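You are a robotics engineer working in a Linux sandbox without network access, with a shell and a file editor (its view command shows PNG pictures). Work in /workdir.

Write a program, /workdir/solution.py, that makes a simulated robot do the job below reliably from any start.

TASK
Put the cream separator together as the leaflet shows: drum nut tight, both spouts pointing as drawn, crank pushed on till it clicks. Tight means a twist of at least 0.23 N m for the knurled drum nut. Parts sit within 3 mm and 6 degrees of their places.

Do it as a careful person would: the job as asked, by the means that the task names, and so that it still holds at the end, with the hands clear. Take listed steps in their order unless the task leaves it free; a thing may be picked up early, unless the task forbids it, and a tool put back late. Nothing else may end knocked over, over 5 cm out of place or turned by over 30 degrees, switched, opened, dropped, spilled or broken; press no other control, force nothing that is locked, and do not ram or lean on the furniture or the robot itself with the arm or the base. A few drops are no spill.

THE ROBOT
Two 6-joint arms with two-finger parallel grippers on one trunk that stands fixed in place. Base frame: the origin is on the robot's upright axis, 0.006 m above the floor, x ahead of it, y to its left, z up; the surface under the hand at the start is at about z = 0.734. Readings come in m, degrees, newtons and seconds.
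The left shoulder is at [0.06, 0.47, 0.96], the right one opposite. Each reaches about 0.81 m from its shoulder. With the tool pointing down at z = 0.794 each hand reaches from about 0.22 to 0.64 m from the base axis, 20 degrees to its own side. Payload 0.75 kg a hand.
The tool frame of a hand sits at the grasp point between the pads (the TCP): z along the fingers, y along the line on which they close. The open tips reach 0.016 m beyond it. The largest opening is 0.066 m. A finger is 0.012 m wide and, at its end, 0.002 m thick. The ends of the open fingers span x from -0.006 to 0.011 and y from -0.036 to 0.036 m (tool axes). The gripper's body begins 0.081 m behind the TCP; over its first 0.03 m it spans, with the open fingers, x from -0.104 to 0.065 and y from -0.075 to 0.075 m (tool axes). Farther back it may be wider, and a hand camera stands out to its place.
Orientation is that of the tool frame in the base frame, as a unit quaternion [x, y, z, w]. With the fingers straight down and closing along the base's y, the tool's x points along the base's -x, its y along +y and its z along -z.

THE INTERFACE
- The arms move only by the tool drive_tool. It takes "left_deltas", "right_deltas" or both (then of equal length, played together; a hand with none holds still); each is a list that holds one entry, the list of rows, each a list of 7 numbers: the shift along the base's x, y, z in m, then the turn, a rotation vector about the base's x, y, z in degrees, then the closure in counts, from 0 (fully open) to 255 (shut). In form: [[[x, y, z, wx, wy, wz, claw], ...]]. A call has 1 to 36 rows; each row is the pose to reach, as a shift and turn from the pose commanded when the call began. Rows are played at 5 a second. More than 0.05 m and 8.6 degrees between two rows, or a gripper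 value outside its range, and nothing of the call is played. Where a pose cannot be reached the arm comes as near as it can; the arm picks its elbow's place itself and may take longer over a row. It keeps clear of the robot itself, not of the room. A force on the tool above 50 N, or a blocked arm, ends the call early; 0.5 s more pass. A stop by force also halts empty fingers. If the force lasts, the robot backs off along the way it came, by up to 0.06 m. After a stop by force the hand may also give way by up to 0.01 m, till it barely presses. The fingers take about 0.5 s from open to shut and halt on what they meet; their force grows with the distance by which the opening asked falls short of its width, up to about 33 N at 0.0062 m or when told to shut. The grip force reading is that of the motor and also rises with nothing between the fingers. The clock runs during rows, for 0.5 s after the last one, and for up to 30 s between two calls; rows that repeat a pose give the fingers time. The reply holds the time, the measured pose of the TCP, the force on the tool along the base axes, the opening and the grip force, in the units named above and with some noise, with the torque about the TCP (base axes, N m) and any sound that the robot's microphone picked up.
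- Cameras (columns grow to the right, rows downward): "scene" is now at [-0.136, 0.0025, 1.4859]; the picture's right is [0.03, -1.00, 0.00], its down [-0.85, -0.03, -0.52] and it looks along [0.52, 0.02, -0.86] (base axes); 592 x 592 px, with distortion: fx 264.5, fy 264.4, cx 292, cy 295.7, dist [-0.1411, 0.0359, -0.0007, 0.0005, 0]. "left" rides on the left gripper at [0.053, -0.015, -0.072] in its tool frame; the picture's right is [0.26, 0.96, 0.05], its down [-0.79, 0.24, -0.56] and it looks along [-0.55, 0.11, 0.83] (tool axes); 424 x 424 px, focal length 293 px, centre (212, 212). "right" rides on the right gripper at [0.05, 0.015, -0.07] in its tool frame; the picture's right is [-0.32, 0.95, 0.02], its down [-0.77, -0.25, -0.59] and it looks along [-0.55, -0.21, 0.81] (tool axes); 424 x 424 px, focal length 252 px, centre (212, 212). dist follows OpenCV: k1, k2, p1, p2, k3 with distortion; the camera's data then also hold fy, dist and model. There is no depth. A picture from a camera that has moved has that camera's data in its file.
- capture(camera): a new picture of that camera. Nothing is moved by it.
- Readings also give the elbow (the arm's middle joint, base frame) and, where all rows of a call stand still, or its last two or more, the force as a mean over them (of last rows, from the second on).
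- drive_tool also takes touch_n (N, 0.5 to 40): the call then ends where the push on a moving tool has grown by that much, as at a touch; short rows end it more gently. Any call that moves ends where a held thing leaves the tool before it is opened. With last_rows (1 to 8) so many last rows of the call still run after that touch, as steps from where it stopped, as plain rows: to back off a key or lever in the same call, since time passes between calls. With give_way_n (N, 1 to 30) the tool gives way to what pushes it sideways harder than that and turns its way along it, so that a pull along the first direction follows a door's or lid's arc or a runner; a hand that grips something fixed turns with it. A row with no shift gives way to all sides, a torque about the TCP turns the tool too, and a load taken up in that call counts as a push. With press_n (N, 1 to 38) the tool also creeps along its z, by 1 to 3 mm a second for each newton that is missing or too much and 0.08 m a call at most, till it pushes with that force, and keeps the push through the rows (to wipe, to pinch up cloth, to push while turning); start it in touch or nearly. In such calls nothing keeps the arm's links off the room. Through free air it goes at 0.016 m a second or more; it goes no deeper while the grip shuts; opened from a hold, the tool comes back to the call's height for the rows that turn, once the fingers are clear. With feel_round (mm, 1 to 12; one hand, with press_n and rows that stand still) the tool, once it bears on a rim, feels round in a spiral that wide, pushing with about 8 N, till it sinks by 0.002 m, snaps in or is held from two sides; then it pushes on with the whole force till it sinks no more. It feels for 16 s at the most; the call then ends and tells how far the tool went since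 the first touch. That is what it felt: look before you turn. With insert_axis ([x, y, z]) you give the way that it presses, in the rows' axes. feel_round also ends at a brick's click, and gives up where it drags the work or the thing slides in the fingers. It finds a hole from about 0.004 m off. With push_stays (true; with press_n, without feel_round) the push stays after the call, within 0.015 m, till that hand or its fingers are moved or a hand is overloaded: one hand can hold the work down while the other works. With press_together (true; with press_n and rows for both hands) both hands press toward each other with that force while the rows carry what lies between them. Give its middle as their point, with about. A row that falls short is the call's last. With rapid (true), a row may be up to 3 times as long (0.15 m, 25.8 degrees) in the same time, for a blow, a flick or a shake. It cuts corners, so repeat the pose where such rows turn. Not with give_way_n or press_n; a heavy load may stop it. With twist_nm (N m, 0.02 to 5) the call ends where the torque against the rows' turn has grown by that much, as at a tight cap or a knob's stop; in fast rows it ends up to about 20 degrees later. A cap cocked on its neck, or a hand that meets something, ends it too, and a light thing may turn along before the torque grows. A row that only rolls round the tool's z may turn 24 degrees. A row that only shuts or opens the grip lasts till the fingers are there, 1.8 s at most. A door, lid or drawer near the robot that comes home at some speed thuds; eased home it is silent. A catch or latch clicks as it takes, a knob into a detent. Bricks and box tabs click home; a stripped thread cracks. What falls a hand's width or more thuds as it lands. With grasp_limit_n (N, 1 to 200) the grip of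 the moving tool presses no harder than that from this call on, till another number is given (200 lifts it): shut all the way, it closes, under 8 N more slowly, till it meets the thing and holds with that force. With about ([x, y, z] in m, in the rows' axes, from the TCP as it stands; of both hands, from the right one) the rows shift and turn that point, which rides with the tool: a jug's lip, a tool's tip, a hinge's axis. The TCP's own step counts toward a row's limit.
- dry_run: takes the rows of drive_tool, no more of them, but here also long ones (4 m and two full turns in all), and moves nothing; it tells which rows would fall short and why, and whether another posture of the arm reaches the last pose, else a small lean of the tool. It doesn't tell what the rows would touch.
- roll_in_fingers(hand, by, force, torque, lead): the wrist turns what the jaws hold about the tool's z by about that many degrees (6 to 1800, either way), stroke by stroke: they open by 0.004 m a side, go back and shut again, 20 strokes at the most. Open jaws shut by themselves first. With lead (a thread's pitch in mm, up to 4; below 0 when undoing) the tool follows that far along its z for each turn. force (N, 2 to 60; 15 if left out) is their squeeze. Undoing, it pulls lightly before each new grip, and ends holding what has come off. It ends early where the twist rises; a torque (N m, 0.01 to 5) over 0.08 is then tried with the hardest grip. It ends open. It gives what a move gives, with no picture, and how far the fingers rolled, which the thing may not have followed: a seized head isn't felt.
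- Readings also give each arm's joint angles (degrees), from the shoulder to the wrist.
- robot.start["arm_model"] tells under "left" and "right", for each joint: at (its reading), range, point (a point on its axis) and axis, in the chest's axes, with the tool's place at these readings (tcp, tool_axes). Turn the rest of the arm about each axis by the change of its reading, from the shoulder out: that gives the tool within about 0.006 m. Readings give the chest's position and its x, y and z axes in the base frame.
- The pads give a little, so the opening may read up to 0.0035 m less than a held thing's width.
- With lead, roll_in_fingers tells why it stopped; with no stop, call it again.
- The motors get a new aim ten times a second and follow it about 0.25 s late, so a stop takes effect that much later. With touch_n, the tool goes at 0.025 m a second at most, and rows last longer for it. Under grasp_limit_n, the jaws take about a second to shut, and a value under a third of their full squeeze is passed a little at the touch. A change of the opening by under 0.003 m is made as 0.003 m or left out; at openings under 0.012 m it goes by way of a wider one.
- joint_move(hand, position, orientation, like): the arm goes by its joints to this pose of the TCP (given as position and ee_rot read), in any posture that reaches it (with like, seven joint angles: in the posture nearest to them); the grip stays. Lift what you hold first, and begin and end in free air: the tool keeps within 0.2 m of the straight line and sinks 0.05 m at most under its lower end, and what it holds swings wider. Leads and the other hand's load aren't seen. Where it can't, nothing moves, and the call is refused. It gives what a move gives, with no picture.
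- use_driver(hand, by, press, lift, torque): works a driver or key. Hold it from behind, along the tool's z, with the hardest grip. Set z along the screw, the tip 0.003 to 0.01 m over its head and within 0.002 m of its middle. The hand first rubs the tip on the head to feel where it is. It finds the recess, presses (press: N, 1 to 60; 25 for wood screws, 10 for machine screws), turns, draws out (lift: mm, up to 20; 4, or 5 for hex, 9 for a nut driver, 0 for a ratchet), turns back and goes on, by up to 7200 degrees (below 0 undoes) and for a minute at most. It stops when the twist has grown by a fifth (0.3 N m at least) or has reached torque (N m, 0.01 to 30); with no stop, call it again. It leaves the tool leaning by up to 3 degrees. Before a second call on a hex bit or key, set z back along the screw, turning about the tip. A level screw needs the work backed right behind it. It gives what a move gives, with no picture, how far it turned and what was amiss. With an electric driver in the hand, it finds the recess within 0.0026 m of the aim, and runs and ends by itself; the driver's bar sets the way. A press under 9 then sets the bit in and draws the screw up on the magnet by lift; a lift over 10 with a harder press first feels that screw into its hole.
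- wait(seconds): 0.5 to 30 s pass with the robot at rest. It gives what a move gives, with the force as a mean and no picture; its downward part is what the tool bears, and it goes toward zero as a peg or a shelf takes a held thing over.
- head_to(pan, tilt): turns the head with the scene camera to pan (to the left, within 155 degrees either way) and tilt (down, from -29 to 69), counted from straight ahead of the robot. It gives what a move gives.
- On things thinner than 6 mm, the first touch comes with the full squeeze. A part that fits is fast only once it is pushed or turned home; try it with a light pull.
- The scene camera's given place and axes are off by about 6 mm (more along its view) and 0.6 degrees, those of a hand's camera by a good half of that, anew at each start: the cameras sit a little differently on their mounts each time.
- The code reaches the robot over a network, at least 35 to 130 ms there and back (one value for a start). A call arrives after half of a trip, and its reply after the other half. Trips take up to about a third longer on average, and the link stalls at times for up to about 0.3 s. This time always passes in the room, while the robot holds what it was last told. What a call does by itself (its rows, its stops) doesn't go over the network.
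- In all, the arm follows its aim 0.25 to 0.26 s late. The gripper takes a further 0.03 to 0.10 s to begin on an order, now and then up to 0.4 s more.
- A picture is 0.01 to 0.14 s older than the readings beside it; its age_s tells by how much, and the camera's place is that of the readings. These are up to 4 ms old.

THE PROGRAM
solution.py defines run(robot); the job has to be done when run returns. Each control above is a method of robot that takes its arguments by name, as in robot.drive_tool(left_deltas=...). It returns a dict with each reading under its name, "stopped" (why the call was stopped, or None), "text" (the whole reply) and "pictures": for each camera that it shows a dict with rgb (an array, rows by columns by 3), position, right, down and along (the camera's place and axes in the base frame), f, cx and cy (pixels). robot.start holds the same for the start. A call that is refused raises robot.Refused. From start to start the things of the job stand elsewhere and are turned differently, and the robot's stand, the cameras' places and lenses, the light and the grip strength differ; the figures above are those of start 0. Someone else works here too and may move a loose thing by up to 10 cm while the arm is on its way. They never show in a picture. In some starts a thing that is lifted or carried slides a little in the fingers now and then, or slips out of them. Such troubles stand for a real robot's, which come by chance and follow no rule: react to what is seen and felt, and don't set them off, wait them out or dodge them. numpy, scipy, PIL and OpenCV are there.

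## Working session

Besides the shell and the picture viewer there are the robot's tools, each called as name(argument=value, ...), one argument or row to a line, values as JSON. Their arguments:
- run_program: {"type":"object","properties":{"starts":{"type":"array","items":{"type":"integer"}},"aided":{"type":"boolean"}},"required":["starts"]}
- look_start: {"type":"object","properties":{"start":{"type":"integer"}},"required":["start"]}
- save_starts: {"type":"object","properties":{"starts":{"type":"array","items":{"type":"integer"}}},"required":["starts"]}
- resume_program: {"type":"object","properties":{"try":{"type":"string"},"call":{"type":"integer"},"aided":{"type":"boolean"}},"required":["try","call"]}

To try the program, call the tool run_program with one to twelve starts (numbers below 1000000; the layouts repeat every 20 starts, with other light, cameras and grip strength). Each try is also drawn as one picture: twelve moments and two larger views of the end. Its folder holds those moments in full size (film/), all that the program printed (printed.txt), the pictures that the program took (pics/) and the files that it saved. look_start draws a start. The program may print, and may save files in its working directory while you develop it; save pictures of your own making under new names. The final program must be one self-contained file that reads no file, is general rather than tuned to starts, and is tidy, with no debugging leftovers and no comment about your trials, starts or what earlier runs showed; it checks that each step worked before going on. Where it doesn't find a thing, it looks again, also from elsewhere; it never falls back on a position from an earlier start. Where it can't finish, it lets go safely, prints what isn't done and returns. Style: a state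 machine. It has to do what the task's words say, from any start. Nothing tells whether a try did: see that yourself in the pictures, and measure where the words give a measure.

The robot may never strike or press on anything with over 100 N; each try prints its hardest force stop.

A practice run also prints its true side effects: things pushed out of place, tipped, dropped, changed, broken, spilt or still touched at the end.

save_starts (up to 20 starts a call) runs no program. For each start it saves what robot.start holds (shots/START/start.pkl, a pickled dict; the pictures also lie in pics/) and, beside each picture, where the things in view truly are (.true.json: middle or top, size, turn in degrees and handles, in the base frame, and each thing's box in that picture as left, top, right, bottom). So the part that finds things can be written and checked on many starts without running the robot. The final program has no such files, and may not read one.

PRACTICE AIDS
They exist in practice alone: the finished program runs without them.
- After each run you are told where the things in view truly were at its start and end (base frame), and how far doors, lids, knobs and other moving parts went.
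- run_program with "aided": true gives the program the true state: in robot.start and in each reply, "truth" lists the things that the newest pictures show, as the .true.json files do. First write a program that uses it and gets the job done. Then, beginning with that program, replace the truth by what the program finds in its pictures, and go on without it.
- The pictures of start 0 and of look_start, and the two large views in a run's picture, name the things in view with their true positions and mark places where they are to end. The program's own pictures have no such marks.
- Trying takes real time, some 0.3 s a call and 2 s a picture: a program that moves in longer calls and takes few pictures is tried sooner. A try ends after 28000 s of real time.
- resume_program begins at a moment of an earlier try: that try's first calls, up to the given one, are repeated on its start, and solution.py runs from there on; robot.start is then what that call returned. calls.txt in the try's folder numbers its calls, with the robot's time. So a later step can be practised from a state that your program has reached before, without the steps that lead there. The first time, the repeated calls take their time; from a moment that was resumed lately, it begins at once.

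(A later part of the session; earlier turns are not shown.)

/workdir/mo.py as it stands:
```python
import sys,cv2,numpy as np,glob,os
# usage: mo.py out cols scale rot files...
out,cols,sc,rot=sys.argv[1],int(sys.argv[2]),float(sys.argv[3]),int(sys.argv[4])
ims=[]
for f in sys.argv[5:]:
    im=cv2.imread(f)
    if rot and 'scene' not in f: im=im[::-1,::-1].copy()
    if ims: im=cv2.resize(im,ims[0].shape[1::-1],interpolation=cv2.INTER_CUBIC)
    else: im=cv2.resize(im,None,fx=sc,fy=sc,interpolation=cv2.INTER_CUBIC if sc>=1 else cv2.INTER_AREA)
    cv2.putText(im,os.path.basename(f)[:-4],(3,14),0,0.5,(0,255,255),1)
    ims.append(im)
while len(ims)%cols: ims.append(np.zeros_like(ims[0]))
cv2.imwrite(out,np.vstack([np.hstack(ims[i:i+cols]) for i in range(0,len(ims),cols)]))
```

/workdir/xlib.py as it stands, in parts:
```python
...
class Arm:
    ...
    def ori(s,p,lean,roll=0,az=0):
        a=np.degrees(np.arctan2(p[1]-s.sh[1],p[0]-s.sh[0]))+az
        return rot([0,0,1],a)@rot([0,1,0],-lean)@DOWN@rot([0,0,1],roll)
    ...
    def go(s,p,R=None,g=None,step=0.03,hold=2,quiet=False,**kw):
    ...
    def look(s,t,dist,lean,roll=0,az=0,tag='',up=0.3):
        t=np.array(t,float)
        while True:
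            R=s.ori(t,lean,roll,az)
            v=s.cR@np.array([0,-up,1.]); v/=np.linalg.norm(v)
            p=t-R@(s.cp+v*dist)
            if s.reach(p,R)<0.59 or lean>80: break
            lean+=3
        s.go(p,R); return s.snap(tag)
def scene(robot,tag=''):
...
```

run_program(
  starts=[0],
  aided=true,
)

```text
start 0: the program ran to its end; ended at 58 s after 39 calls; force stops 0; side effects: none; picture: runs/004_start0/film.png
truly, at the start (base frame, m): rubber sealing ring middle [0.438, -0.088, 0.748], turned -91.0 degrees; disc carrier middle [0.36, 0.128, 0.77], turned 91.0 degrees; cone disc middle [0.387, 0.512, 0.77], turned -84.0 degrees; cone disc middle [0.37, 0.42, 0.77], turned 137.0 degrees; cone disc middle [0.352, 0.329, 0.77], turned 3.0 degrees; cone disc middle [0.335, 0.237, 0.77], turned 117.0 degrees; cone disc middle [0.479, 0.495, 0.77], turned -18.0 degrees; cone disc middle [0.461, 0.403, 0.77], turned 150.0 degrees; cone disc middle [0.444, 0.311, 0.77], turned 107.0 degrees; cone disc middle [0.427, 0.22, 0.77], turned -35.0 degrees; brass top disc middle [0.638, 0.542, 0.75], turned 89.0 degrees; drum cover middle [0.323, -0.02, 0.776], turned 165.0 degrees; white milk spout middle [0.612, -0.186, 0.772], turned -84.0 degrees; yellow cream spout middle [0.689, 0.12, 0.764], turned -102.0 degrees; float chamber middle [0.656, 0.329, 0.757], turned 38.0 degrees; red float middle [0.605, -0.039, 0.748], turned -45.0 degrees
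truly, at the end (base frame, m): rubber sealing ring middle [0.438, -0.088, 0.748], turned -91.0 degrees; disc carrier middle [0.36, 0.128, 0.77], turned 91.0 degrees; cone disc middle [0.387, 0.512, 0.77], turned -84.0 degrees; cone disc middle [0.37, 0.42, 0.77], turned 137.0 degrees; cone disc middle [0.352, 0.329, 0.77], turned 3.0 degrees; cone disc middle [0.335, 0.237, 0.77], turned 117.0 degrees; cone disc middle [0.479, 0.495, 0.77], turned -18.0 degrees; cone disc middle [0.461, 0.403, 0.77], turned 150.0 degrees; cone disc middle [0.444, 0.311, 0.77], turned 107.0 degrees; cone disc middle [0.427, 0.22, 0.77], turned -35.0 degrees; brass top disc middle [0.638, 0.542, 0.75], turned 89.0 degrees; drum cover middle [0.323, -0.02, 0.776], turned 165.0 degrees; white milk spout middle [0.612, -0.186, 0.772], turned -84.0 degrees; yellow cream spout middle [0.689, 0.12, 0.764], turned -102.0 degrees; float chamber middle [0.656, 0.329, 0.757], turned 38.0 degrees; red float middle [0.605, -0.039, 0.748], turned -45.0 degrees
left cmd [0.25 0.56 1.15] err [-2.4  3.   2.9] [-0.5 -0.6  0.2] None
right cmd [ 0.25 -0.56  1.15] err [-1.3  0.3  6.6] [ 0.7 -0.5 -0.2] None
left cmd [0.3 0.4 1. ] err [-3.3  2.4  6.5] [-0.9 -0.5  0.5] None
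left cmd [0.3  0.25 1.  ] err [-2.2  3.1  3.1] [-0.6  0.9  0.8] None
left cmd [0.33 0.13 1.05] err [-1.7  2.5  2.4] [-0.6  0.7  0.1] None
left cmd [0.5  0.25 1.05] err [-3.3  2.4  2.8] [-0.3  1.6 -0.1] None
left cmd [0.5 0.4 1. ] err [-0.2  0.7 -9.4] [0.7 3.5 0.2] None
left cmd [0.5 0.4 1. ] err [-3.5  1.1  1.2] [-0.7  0.1 -0.1] None
left cmd [0.62 0.33 0.96] err [-6.9  2.5 -1.3] [-0.4  0.8 -0.3] None
left cmd [0.25 0.56 1.15] err [ 1.6  2.7 -1.1] [-1.1  0.3  0.2] None
right cmd [ 0.3 -0.4  1. ] err [-1.4 -2.4  9.1] [ 1.1 -0.3 -0.4] None
right cmd [ 0.3  -0.25  1.  ] err [-2.1 -2.8  5.2] [ 0.8  0.4 -0. ] None
right cmd [ 0.33 -0.13  1.05] err [-0.8 -4.2  4.5] [ 0.4  0.7 -0.2] None
right cmd [ 0.5  -0.25  1.05] err [-2.7 -2.1  1.8] [0.1 1.8 0. ] None
right cmd [ 0.5 -0.4  1. ] err [ 0.1 -2.1 -8.4] [-1.2  3.6 -0.1] None
right cmd [ 0.5 -0.4  1. ] err [-3.3 -1.   2.2] [1.  0.4 0.4] None
right cmd [ 0.25 -0.56  1.15] err [ 1.3 -2.5 -0.3] [ 1.5  0.4 -0.1] None
```

```bash
cd /workdir/runs/004_start0; ls -la . | head -20; cd pics; python3 /workdir/mo.py /workdir/tmp/a.png 4 1 1 $(ls 0[1-9]*_left.png 0[1-9]*_right.png | sort) 0[01][1-9]_scene.png
```

```text
total 14196
drwxr-xr-x 4 agent agent     4096 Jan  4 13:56 .
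drwxr-xr-x 5 agent agent     4096 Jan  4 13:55 ..
-rw-r--r-- 1 agent agent      738 Jan  1  1970 calls.txt
drwxr-xr-x 2 agent agent     4096 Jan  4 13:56 film
-rw-r--r-- 1 agent agent   991371 Jan  1  1970 film.png
-rw-r--r-- 1 agent agent 13512653 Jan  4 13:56 log.pkl
drwxr-xr-x 2 agent agent     4096 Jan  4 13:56 pics
-rw-r--r-- 1 agent agent     1178 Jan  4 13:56 printed.txt
-rw-r--r-- 1 agent agent     3519 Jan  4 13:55 solution.py
```

View /workdir/tmp/a.png

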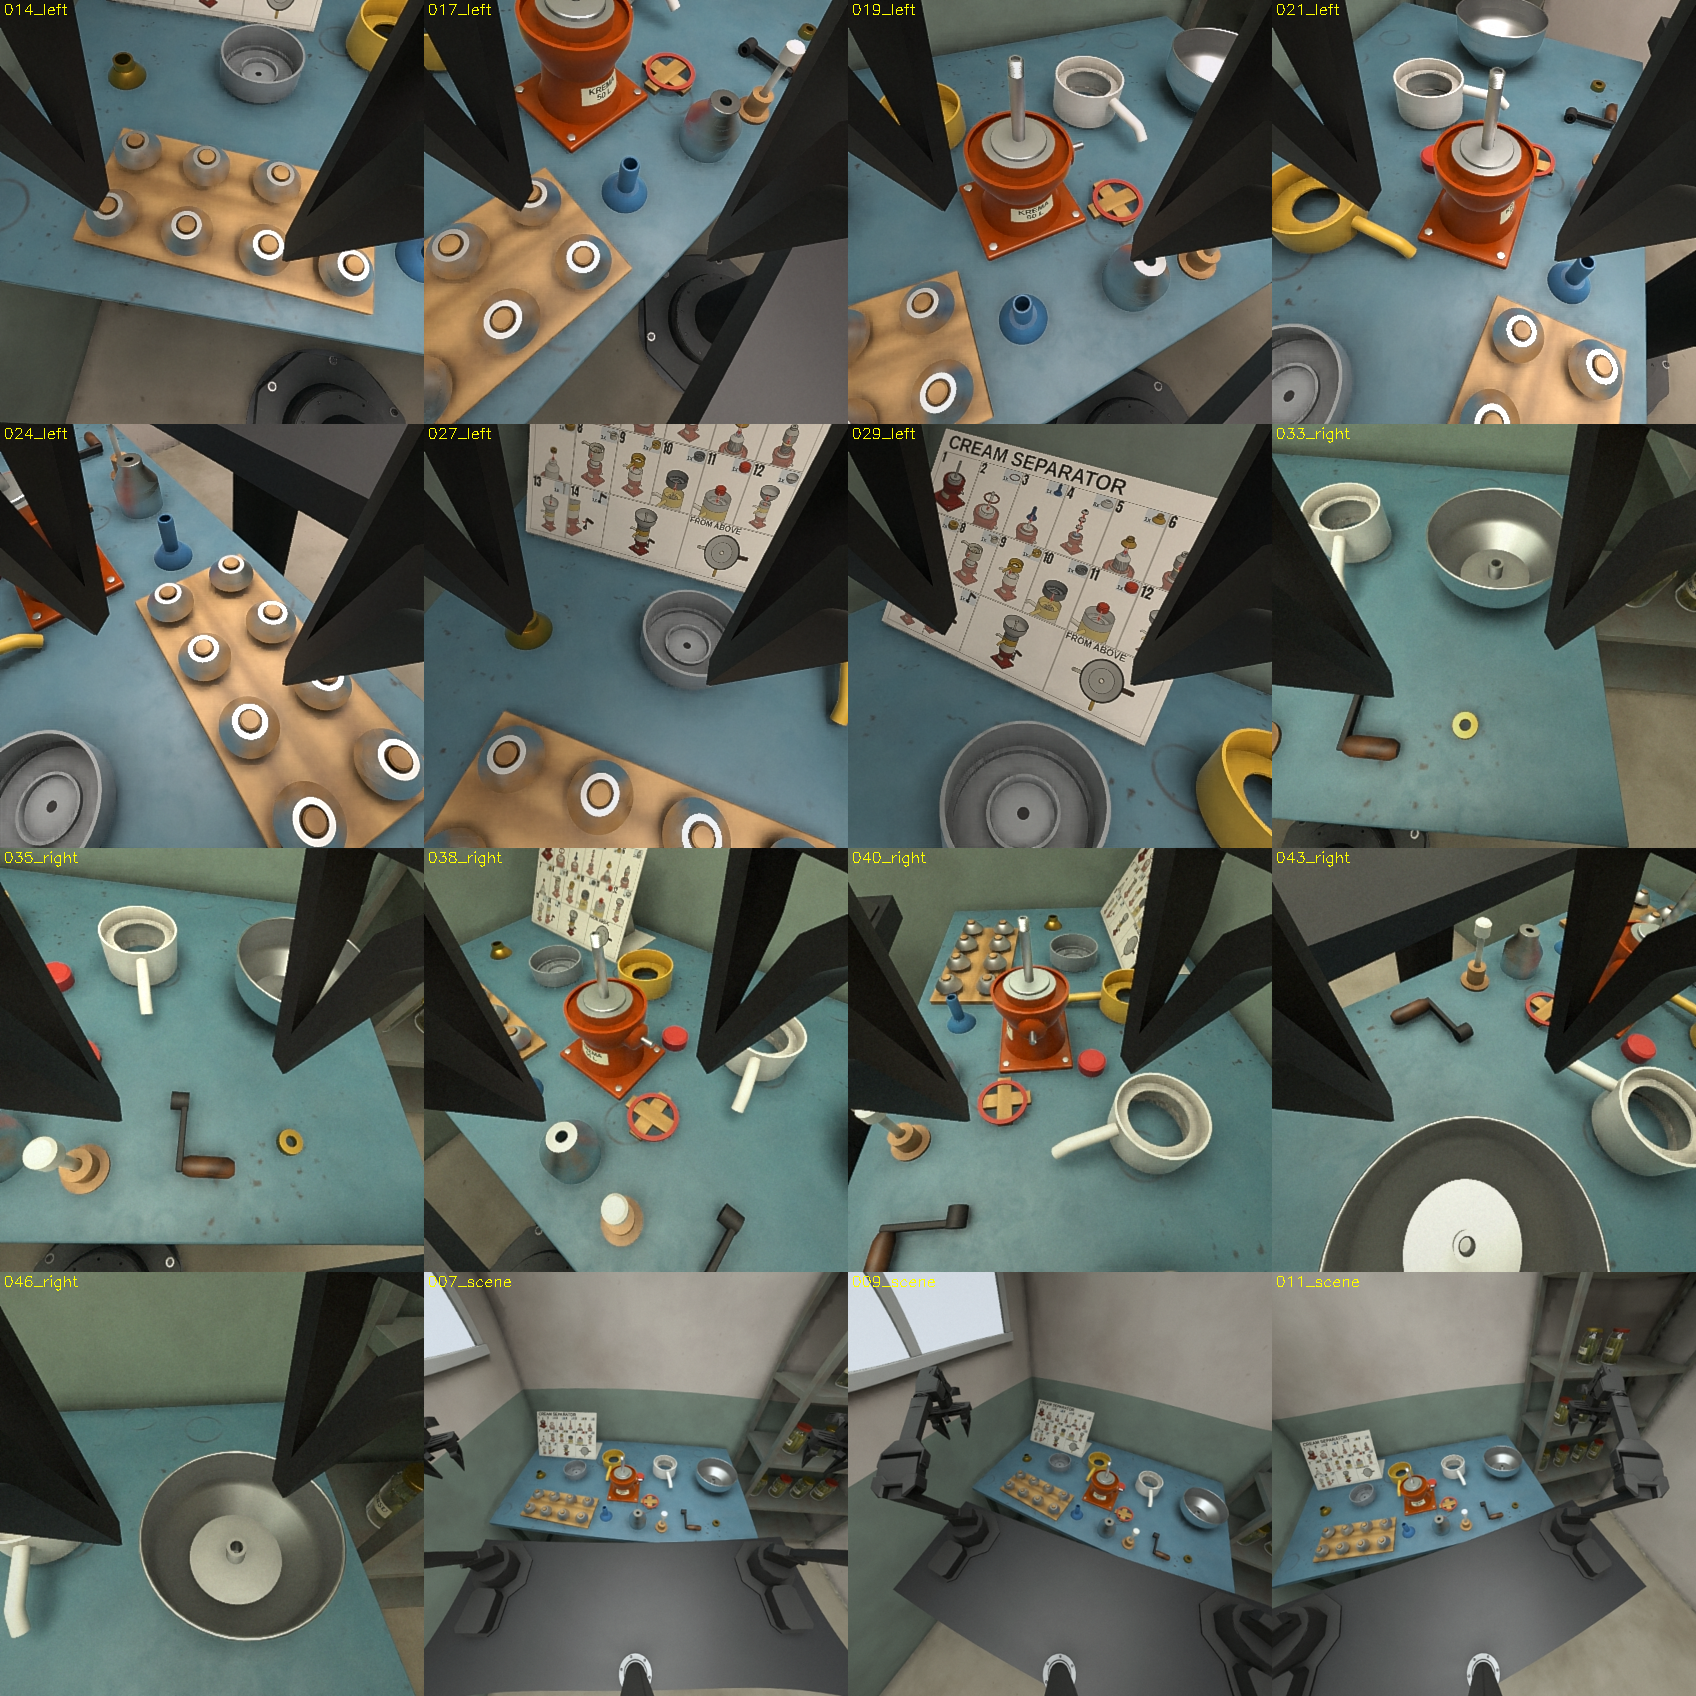

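```bash
cd /workdir && cat > x_close.py <<'E'
def main(robot):
    L=Arm(robot,'left'); R=Arm(robot,'right')
    for A,sg in((L,1),(R,-1)):
        p=[0.25,0.56*sg,1.15]; A.go(p,A.ori(p,0))
    def views(A,name,t,vs):
        t=np.array(t)
        for i,(dist,lean,roll,az) in enumerate(vs):
            if i==0:
                A.go(A.p+[0,0,max(0,1.03-A.p[2])],quiet=True)
                p=A.sh+(t-A.sh)*0.8; p[2]=1.05; A.go(p,A.ori(p,lean,roll,az),quiet=True)
            A.look(t,dist,lean,roll,az,tag=name)
        p=A.sh+(A.p-A.sh)*0.95; p[2]=max(A.p[2]+0.05,1.0); A.go(p,quiet=True)
    views(L,'disc',[0.335,0.237,0.77],[(0.17,-15,0,0),(0.15,0,0,0),(0.15,25,0,0),(0.17,42,0,30),(0.17,0,60,0)])
    views(L,'brass',[0.638,0.542,0.75],[(0.17,15,0,0),(0.15,35,0,0),(0.16,15,80,0),(0.16,15,160,0),(0.2,15,20,0)])
    views(L,'chamber',[0.656,0.329,0.76],[(0.22,15,0,0),(0.22,35,0,0),(0.22,15,80,0),(0.2,25,160,0),(0.25,15,20,0)])
    views(L,'yellow',[0.70,0.13,0.76],[(0.26,15,0,0),(0.26,25,-80,0),(0.24,25,-160,0),(0.26,15,-20,0)])
    views(L,'carrier',[0.36,0.128,0.77],[(0.2,-10,0,0),(0.18,10,0,0),(0.18,35,0,0),(0.2,10,-60,0)])
    views(L,'body',[0.513,0.05,0.9],[(0.24,10,0,0),(0.22,30,0,0),(0.22,50,0,0),(0.24,20,60,0),(0.24,20,120,0),(0.24,30,165,0),(0.3,10,20,0)])
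    views(L,'spindle',[0.513,0.05,0.97],[(0.14,20,0,0),(0.14,45,0,0)])
    views(L,'seat',[0.513,0.05,0.87],[(0.17,20,0,0),(0.17,35,0,0)])
    p=[0.25,0.56,1.15]; L.go(p,L.ori(p,0))
    views(R,'nut',[0.316,-0.389,0.74],[(0.15,-20,0,0),(0.14,0,0,0),(0.14,30,0,0),(0.15,0,60,0)])
    views(R,'crank',[0.335,-0.26,0.745],[(0.2,-25,0,0),(0.2,10,0,0),(0.2,0,60,0),(0.2,0,120,0),(0.2,0,0,0),(0.2,0,-60,0),(0.2,0,-130,0),(0.2,20,0,45)])
    views(R,'hub',[0.378,-0.242,0.745],[(0.15,25,0,50),(0.15,0,120,0),(0.15,20,60,-60),(0.15,0,0,0)])
    views(R,'plug',[0.297,-0.13,0.79],[(0.22,0,0,0),(0.2,25,0,0),(0.2,45,0,0),(0.22,10,70,0)])
    views(R,'cover',[0.323,-0.02,0.78],[(0.22,0,0,0),(0.2,10,-70,0),(0.2,10,-150,0),(0.22,25,0,30)])
    views(R,'ring',[0.438,-0.088,0.748],[(0.18,0,0,0),(0.17,30,0,0),(0.2,10,70,0)])
    views(R,'shaft',[0.505,-0.03,0.835],[(0.16,30,0,0),(0.15,55,0,20),(0.15,45,0,-30),(0.2,30,0,0)])
    views(R,'body',[0.513,0.05,0.87],[(0.28,20,0,0),(0.28,45,0,0)])
    views(R,'float',[0.605,-0.039,0.748],[(0.22,25,0,-10)])
    views(R,'white',[0.635,-0.186,0.775],[(0.26,10,0,0),(0.26,30,0,-10),(0.26,25,70,0),(0.25,25,160,0),(0.28,15,20,0)])
    views(R,'tank',[0.59,-0.44,0.79],[(0.3,0,0,0),(0.28,25,0,0),(0.28,45,0,0),(0.3,15,70,0),(0.28,25,160,0),(0.3,15,20,0)])
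    p=[0.25,-0.56,1.15]; R.go(p,R.ori(p,0))
E
sed -i 's/s.go(p,R); return s.snap(tag)/s.go(p,R,quiet=True); return s.snap(tag)/' xlib.py
cat xlib.py x_close.py > solution.py
```

```text
(no output)
```

run_program(
  starts=[0],
  aided=true,
)

```text
start 0: the program ran to its end; ended at 339 s after 219 calls; force stops 0; side effects: none; picture: runs/005_start0/film.png
truly, at the start (base frame, m): rubber sealing ring middle [0.438, -0.088, 0.748], turned -91.0 degrees; disc carrier middle [0.36, 0.128, 0.77], turned 91.0 degrees; cone disc middle [0.387, 0.512, 0.77], turned -84.0 degrees; cone disc middle [0.37, 0.42, 0.77], turned 137.0 degrees; cone disc middle [0.352, 0.329, 0.77], turned 3.0 degrees; cone disc middle [0.335, 0.237, 0.77], turned 117.0 degrees; cone disc middle [0.479, 0.495, 0.77], turned -18.0 degrees; cone disc middle [0.461, 0.403, 0.77], turned 150.0 degrees; cone disc middle [0.444, 0.311, 0.77], turned 107.0 degrees; cone disc middle [0.427, 0.22, 0.77], turned -35.0 degrees; brass top disc middle [0.638, 0.542, 0.75], turned 89.0 degrees; drum cover middle [0.323, -0.02, 0.776], turned 165.0 degrees; white milk spout middle [0.612, -0.186, 0.772], turned -84.0 degrees; yellow cream spout middle [0.689, 0.12, 0.764], turned -102.0 degrees; float chamber middle [0.656, 0.329, 0.757], turned 38.0 degrees; red float middle [0.605, -0.039, 0.748], turned -45.0 degrees
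truly, at the end (base frame, m): rubber sealing ring middle [0.438, -0.088, 0.748], turned -91.0 degrees; disc carrier middle [0.36, 0.128, 0.77], turned 91.0 degrees; cone disc middle [0.387, 0.512, 0.77], turned -84.0 degrees; cone disc middle [0.37, 0.42, 0.77], turned 137.0 degrees; cone disc middle [0.352, 0.329, 0.77], turned 3.0 degrees; cone disc middle [0.335, 0.237, 0.77], turned 117.0 degrees; cone disc middle [0.479, 0.495, 0.77], turned -18.0 degrees; cone disc middle [0.461, 0.403, 0.77], turned 150.0 degrees; cone disc middle [0.444, 0.311, 0.77], turned 107.0 degrees; cone disc middle [0.427, 0.22, 0.77], turned -35.0 degrees; brass top disc middle [0.638, 0.542, 0.75], turned 89.0 degrees; drum cover middle [0.323, -0.02, 0.776], turned 165.0 degrees; white milk spout middle [0.612, -0.186, 0.772], turned -84.0 degrees; yellow cream spout middle [0.689, 0.12, 0.764], turned -102.0 degrees; float chamber middle [0.656, 0.329, 0.757], turned 38.0 degrees; red float middle [0.605, -0.039, 0.748], turned -45.0 degrees
left cmd [0.25 0.56 1.15] err [-3.1  3.2  2.6] [-0.6 -0.5  0.1] None
right cmd [ 0.25 -0.56  1.15] err [-1.5  0.3  6.9] [ 0.8 -0.4 -0.1] None
left cmd [0.25 0.56 1.15] err [-1.8  1.1  3.9] [-0.8 -0.6 -0.1] None
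right cmd [ 0.25 -0.56  1.15] err [  6.1 -18.3   6.3] [4.8 7.2 0.1] None
```

```bash
cd /workdir; cat > show.py <<'E'
import sys,pickle,cv2,numpy as np
# show.py run cols scale tag...
LOG=pickle.load(open(f'{sys.argv[1]}/log.pkl','rb'));cols=int(sys.argv[2]);sc=float(sys.argv[3]);tags=sys.argv[4:]
ims=[]
for i,e in enumerate([e for e in LOG if e['kind']=='pic']):
    if e['tag'] in tags or str(i) in tags:
        im=e['pic']['rgb'][::-1,::-1,::-1] if e['side']!='scene' else e['pic']['rgb'][...,::-1]
        im=cv2.resize(im,(int(424*sc),)*2,interpolation=cv2.INTER_CUBIC)
        cv2.putText(im,f"{i} {e['tag']}",(3,14),0,0.5,(0,255,255),1); ims.append(im)
while len(ims)%cols: ims.append(np.zeros_like(ims[0]))
cv2.imwrite('tmp/a.png',np.vstack([np.hstack(ims[i:i+cols]) for i in range(0,len(ims),cols)]))
E
python3 show.py runs/005_start0 4 1.1 1 2 3 6 8 11 13 15 16 19 20 24 27 29 30 31
```

```text
(no output)
```

View /workdir/tmp/a.png

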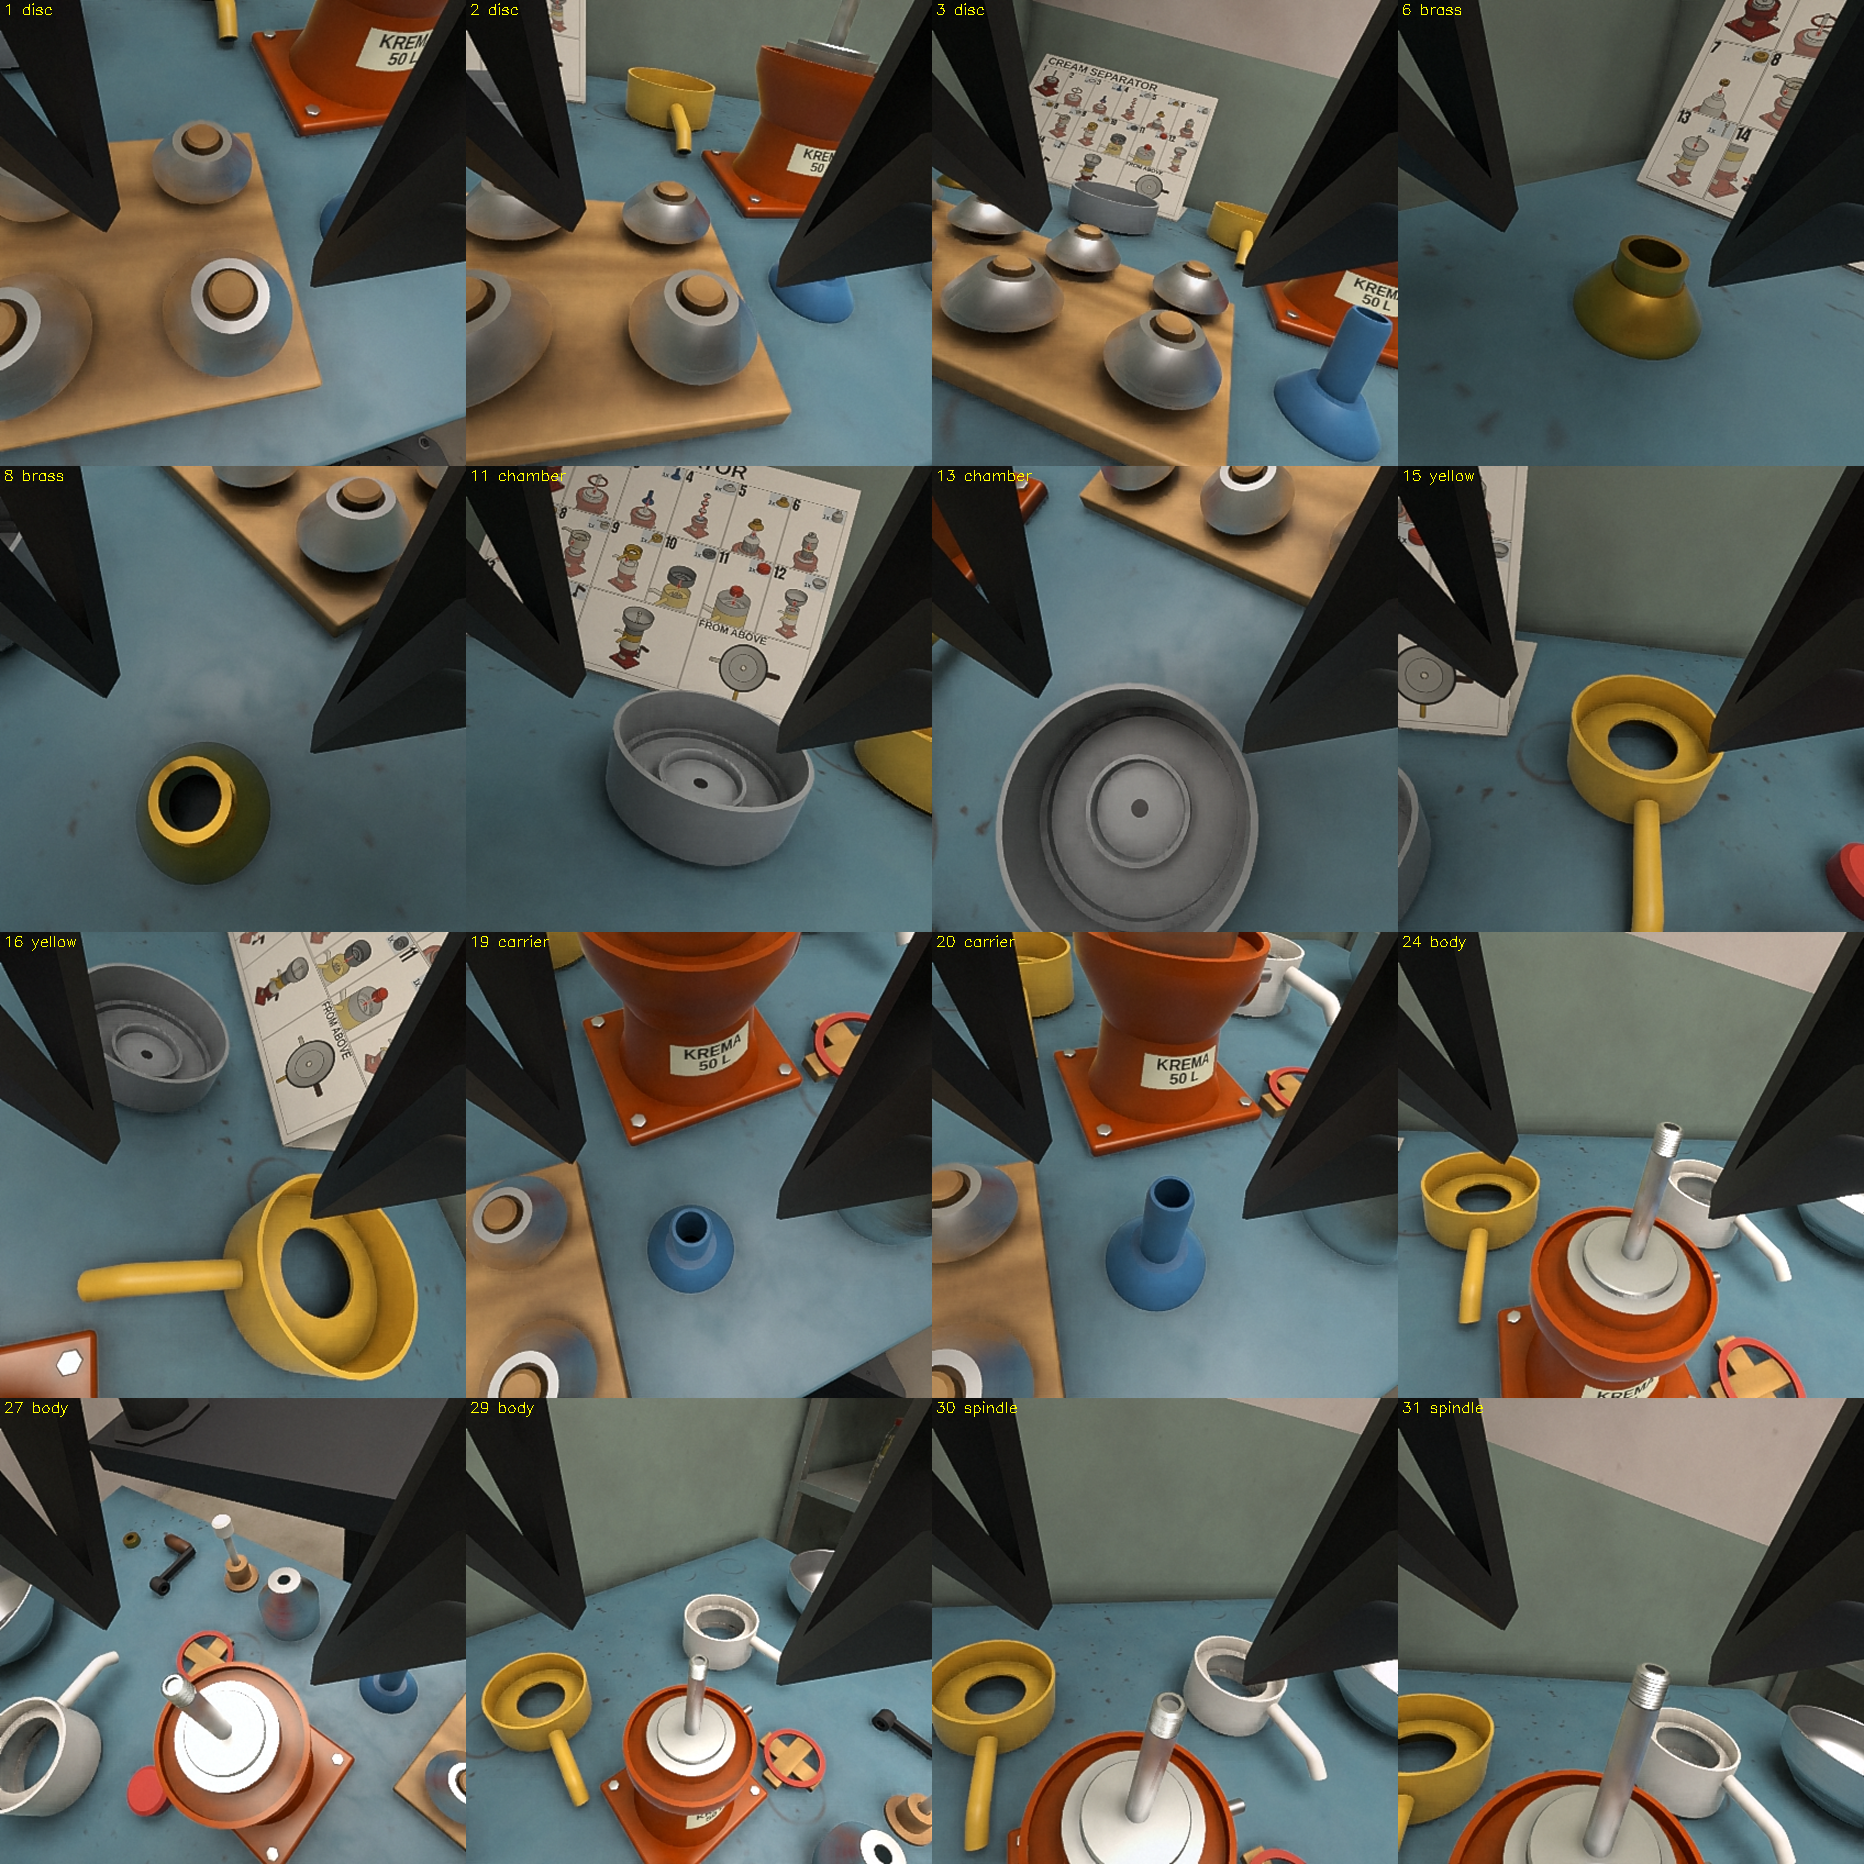

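```bash
cd /workdir; python3 show.py runs/005_start0 4 1.1 36 39 41 46 47 48 51 55 59 61 62 63 66 68 70 74
```

```text
(no output)
```

View /workdir/tmp/a.png

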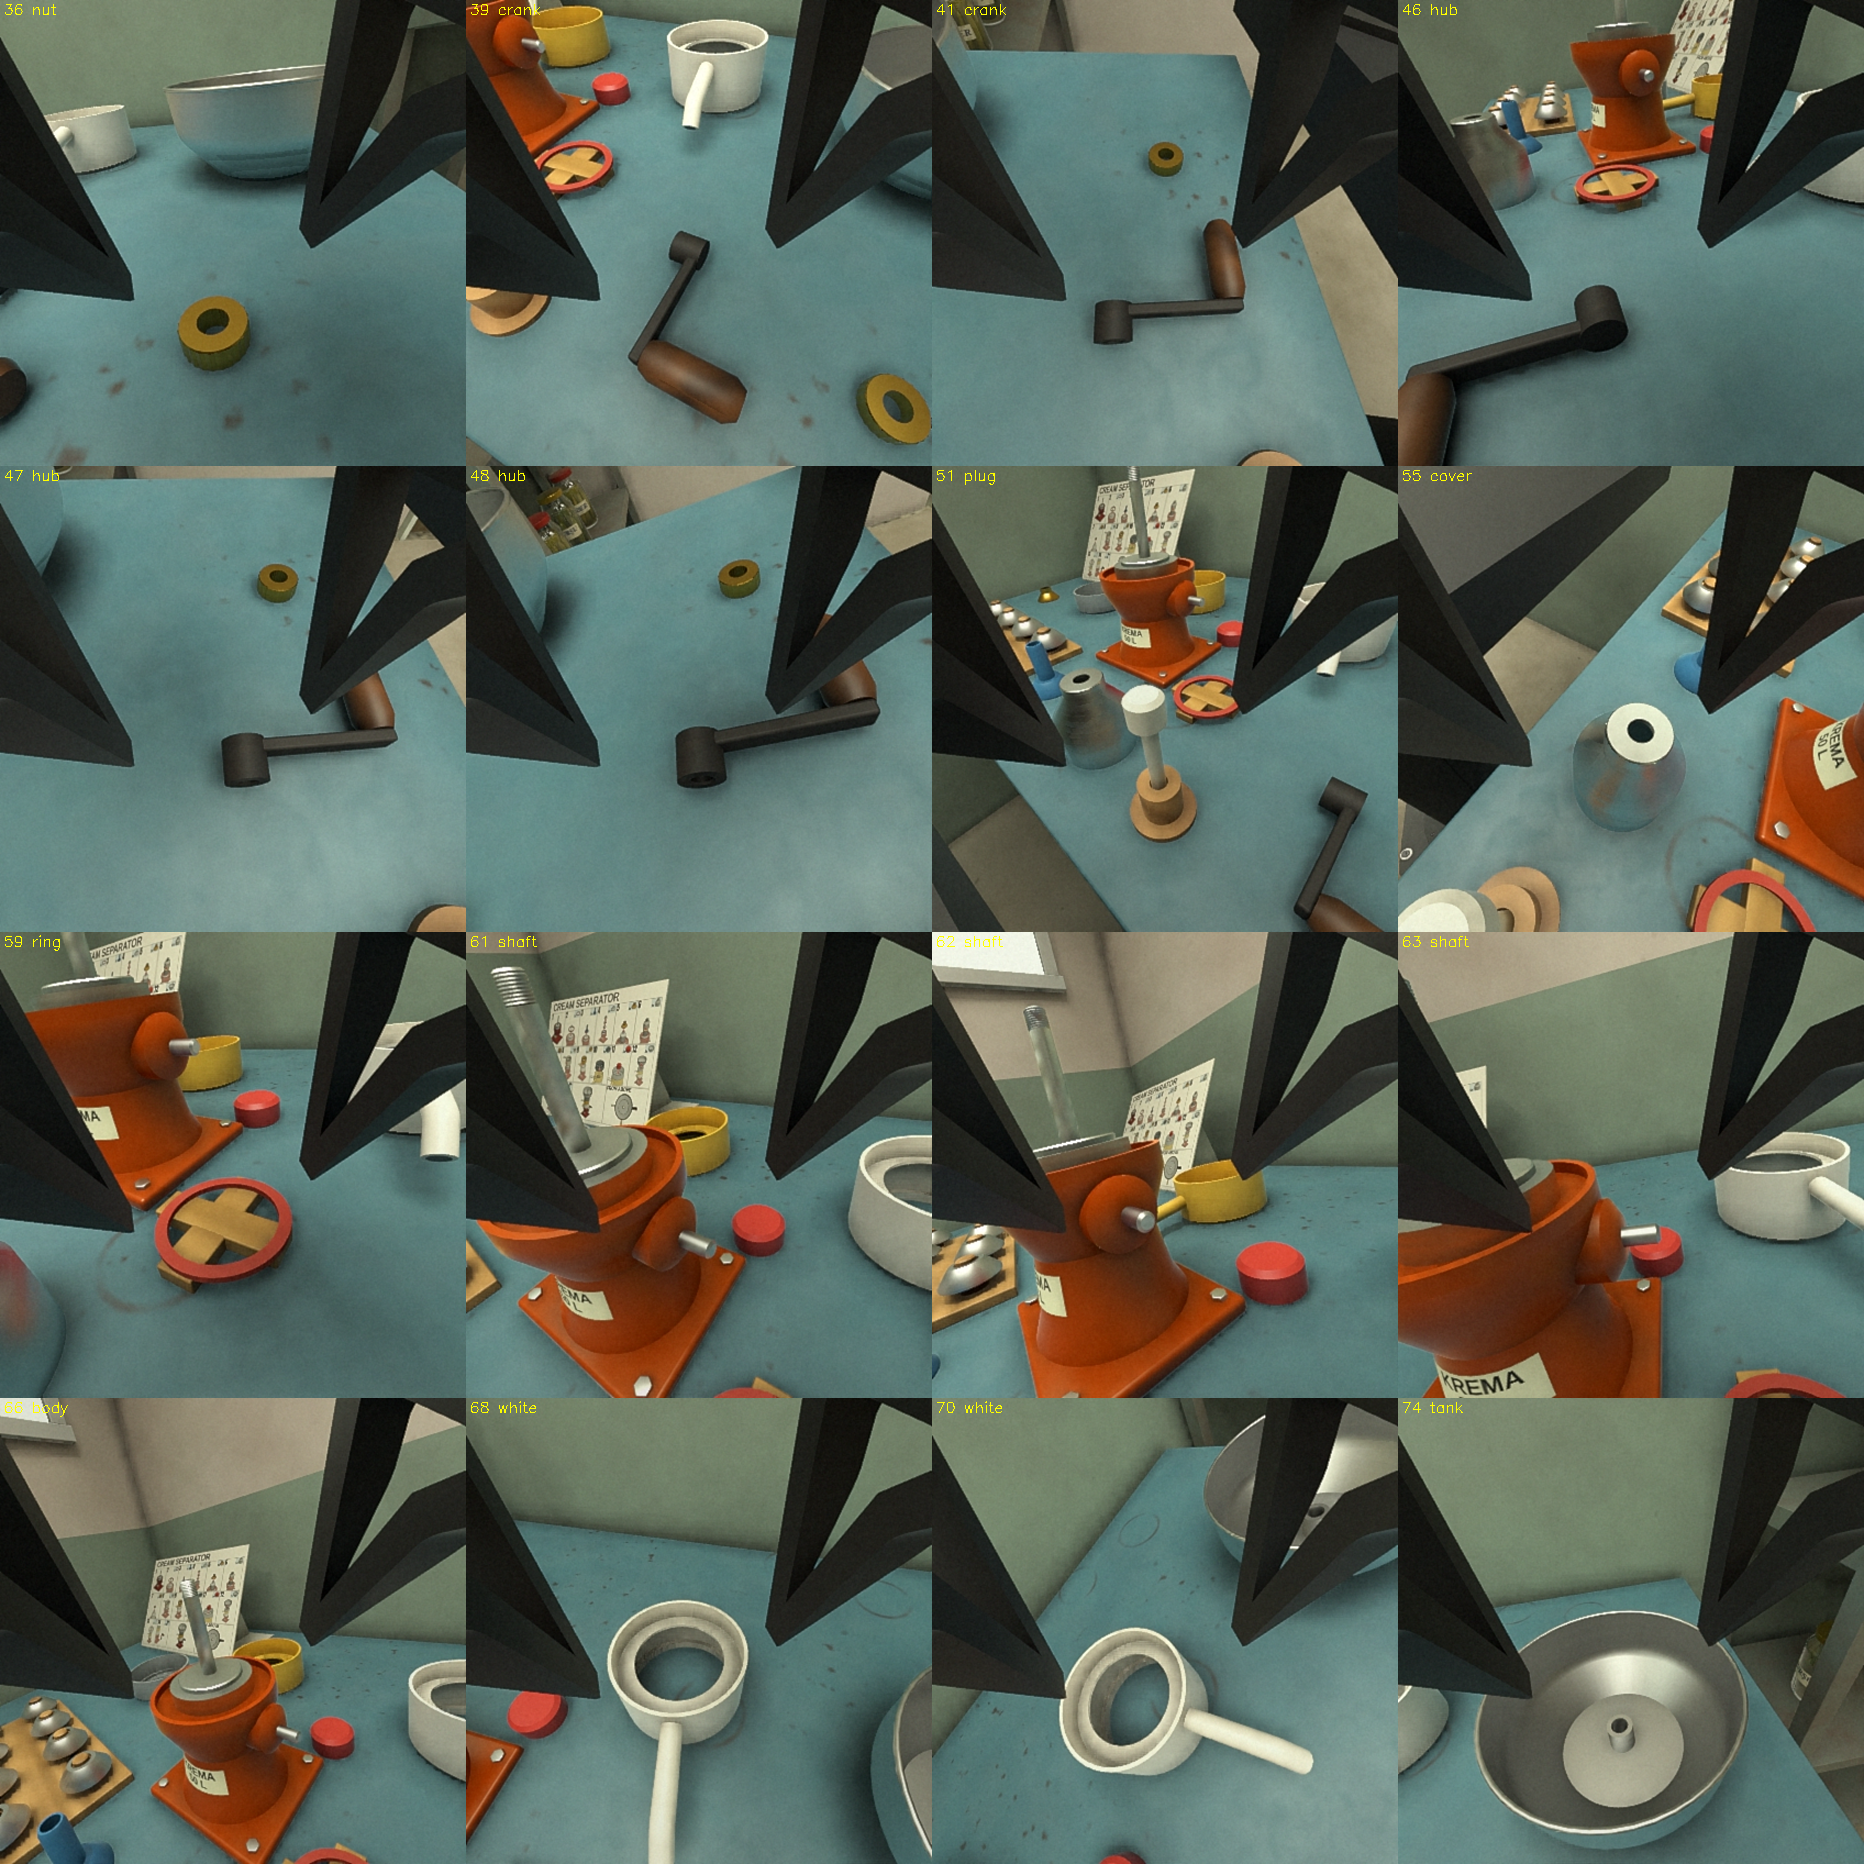

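```bash
cd /workdir; cat > crop.py <<'E'
import sys,pickle,cv2,numpy as np
# crop.py run cols size  idx,x,y,half ...   (x,y in rotated picture coords)
LOG=pickle.load(open(f'{sys.argv[1]}/log.pkl','rb'));cols=int(sys.argv[2]);S=int(sys.argv[3])
P=[e for e in LOG if e['kind']=='pic'];ims=[]
for a in sys.argv[4:]:
    i,x,y,h=map(int,a.split(','));e=P[i]
    im=e['pic']['rgb'][::-1,::-1,::-1] if e['side']!='scene' else e['pic']['rgb'][...,::-1]
    im=cv2.getRectSubPix(np.ascontiguousarray(im),(2*h,2*h),(x-.5,y-.5))
    im=(255*(im/255.)**0.75).astype(np.uint8)
    im=cv2.resize(im,(S,S),interpolation=cv2.INTER_CUBIC)
    cv2.putText(im,a,(3,14),0,0.5,(0,255,255),1); ims.append(im)
while len(ims)%cols: ims.append(np.zeros_like(ims[0]))
cv2.imwrite('tmp/a.png',np.vstack([np.hstack(ims[i:i+cols]) for i in range(0,len(ims),cols)]))
E
python3 crop.py runs/005_start0 3 520 57,212,280,90 52,180,260,110 53,190,260,120 3,210,325,65 21,212,290,100 36,220,120,90 25,212,270,140 33,212,270,150 75,212,290,134
```

```text
(no output)
```

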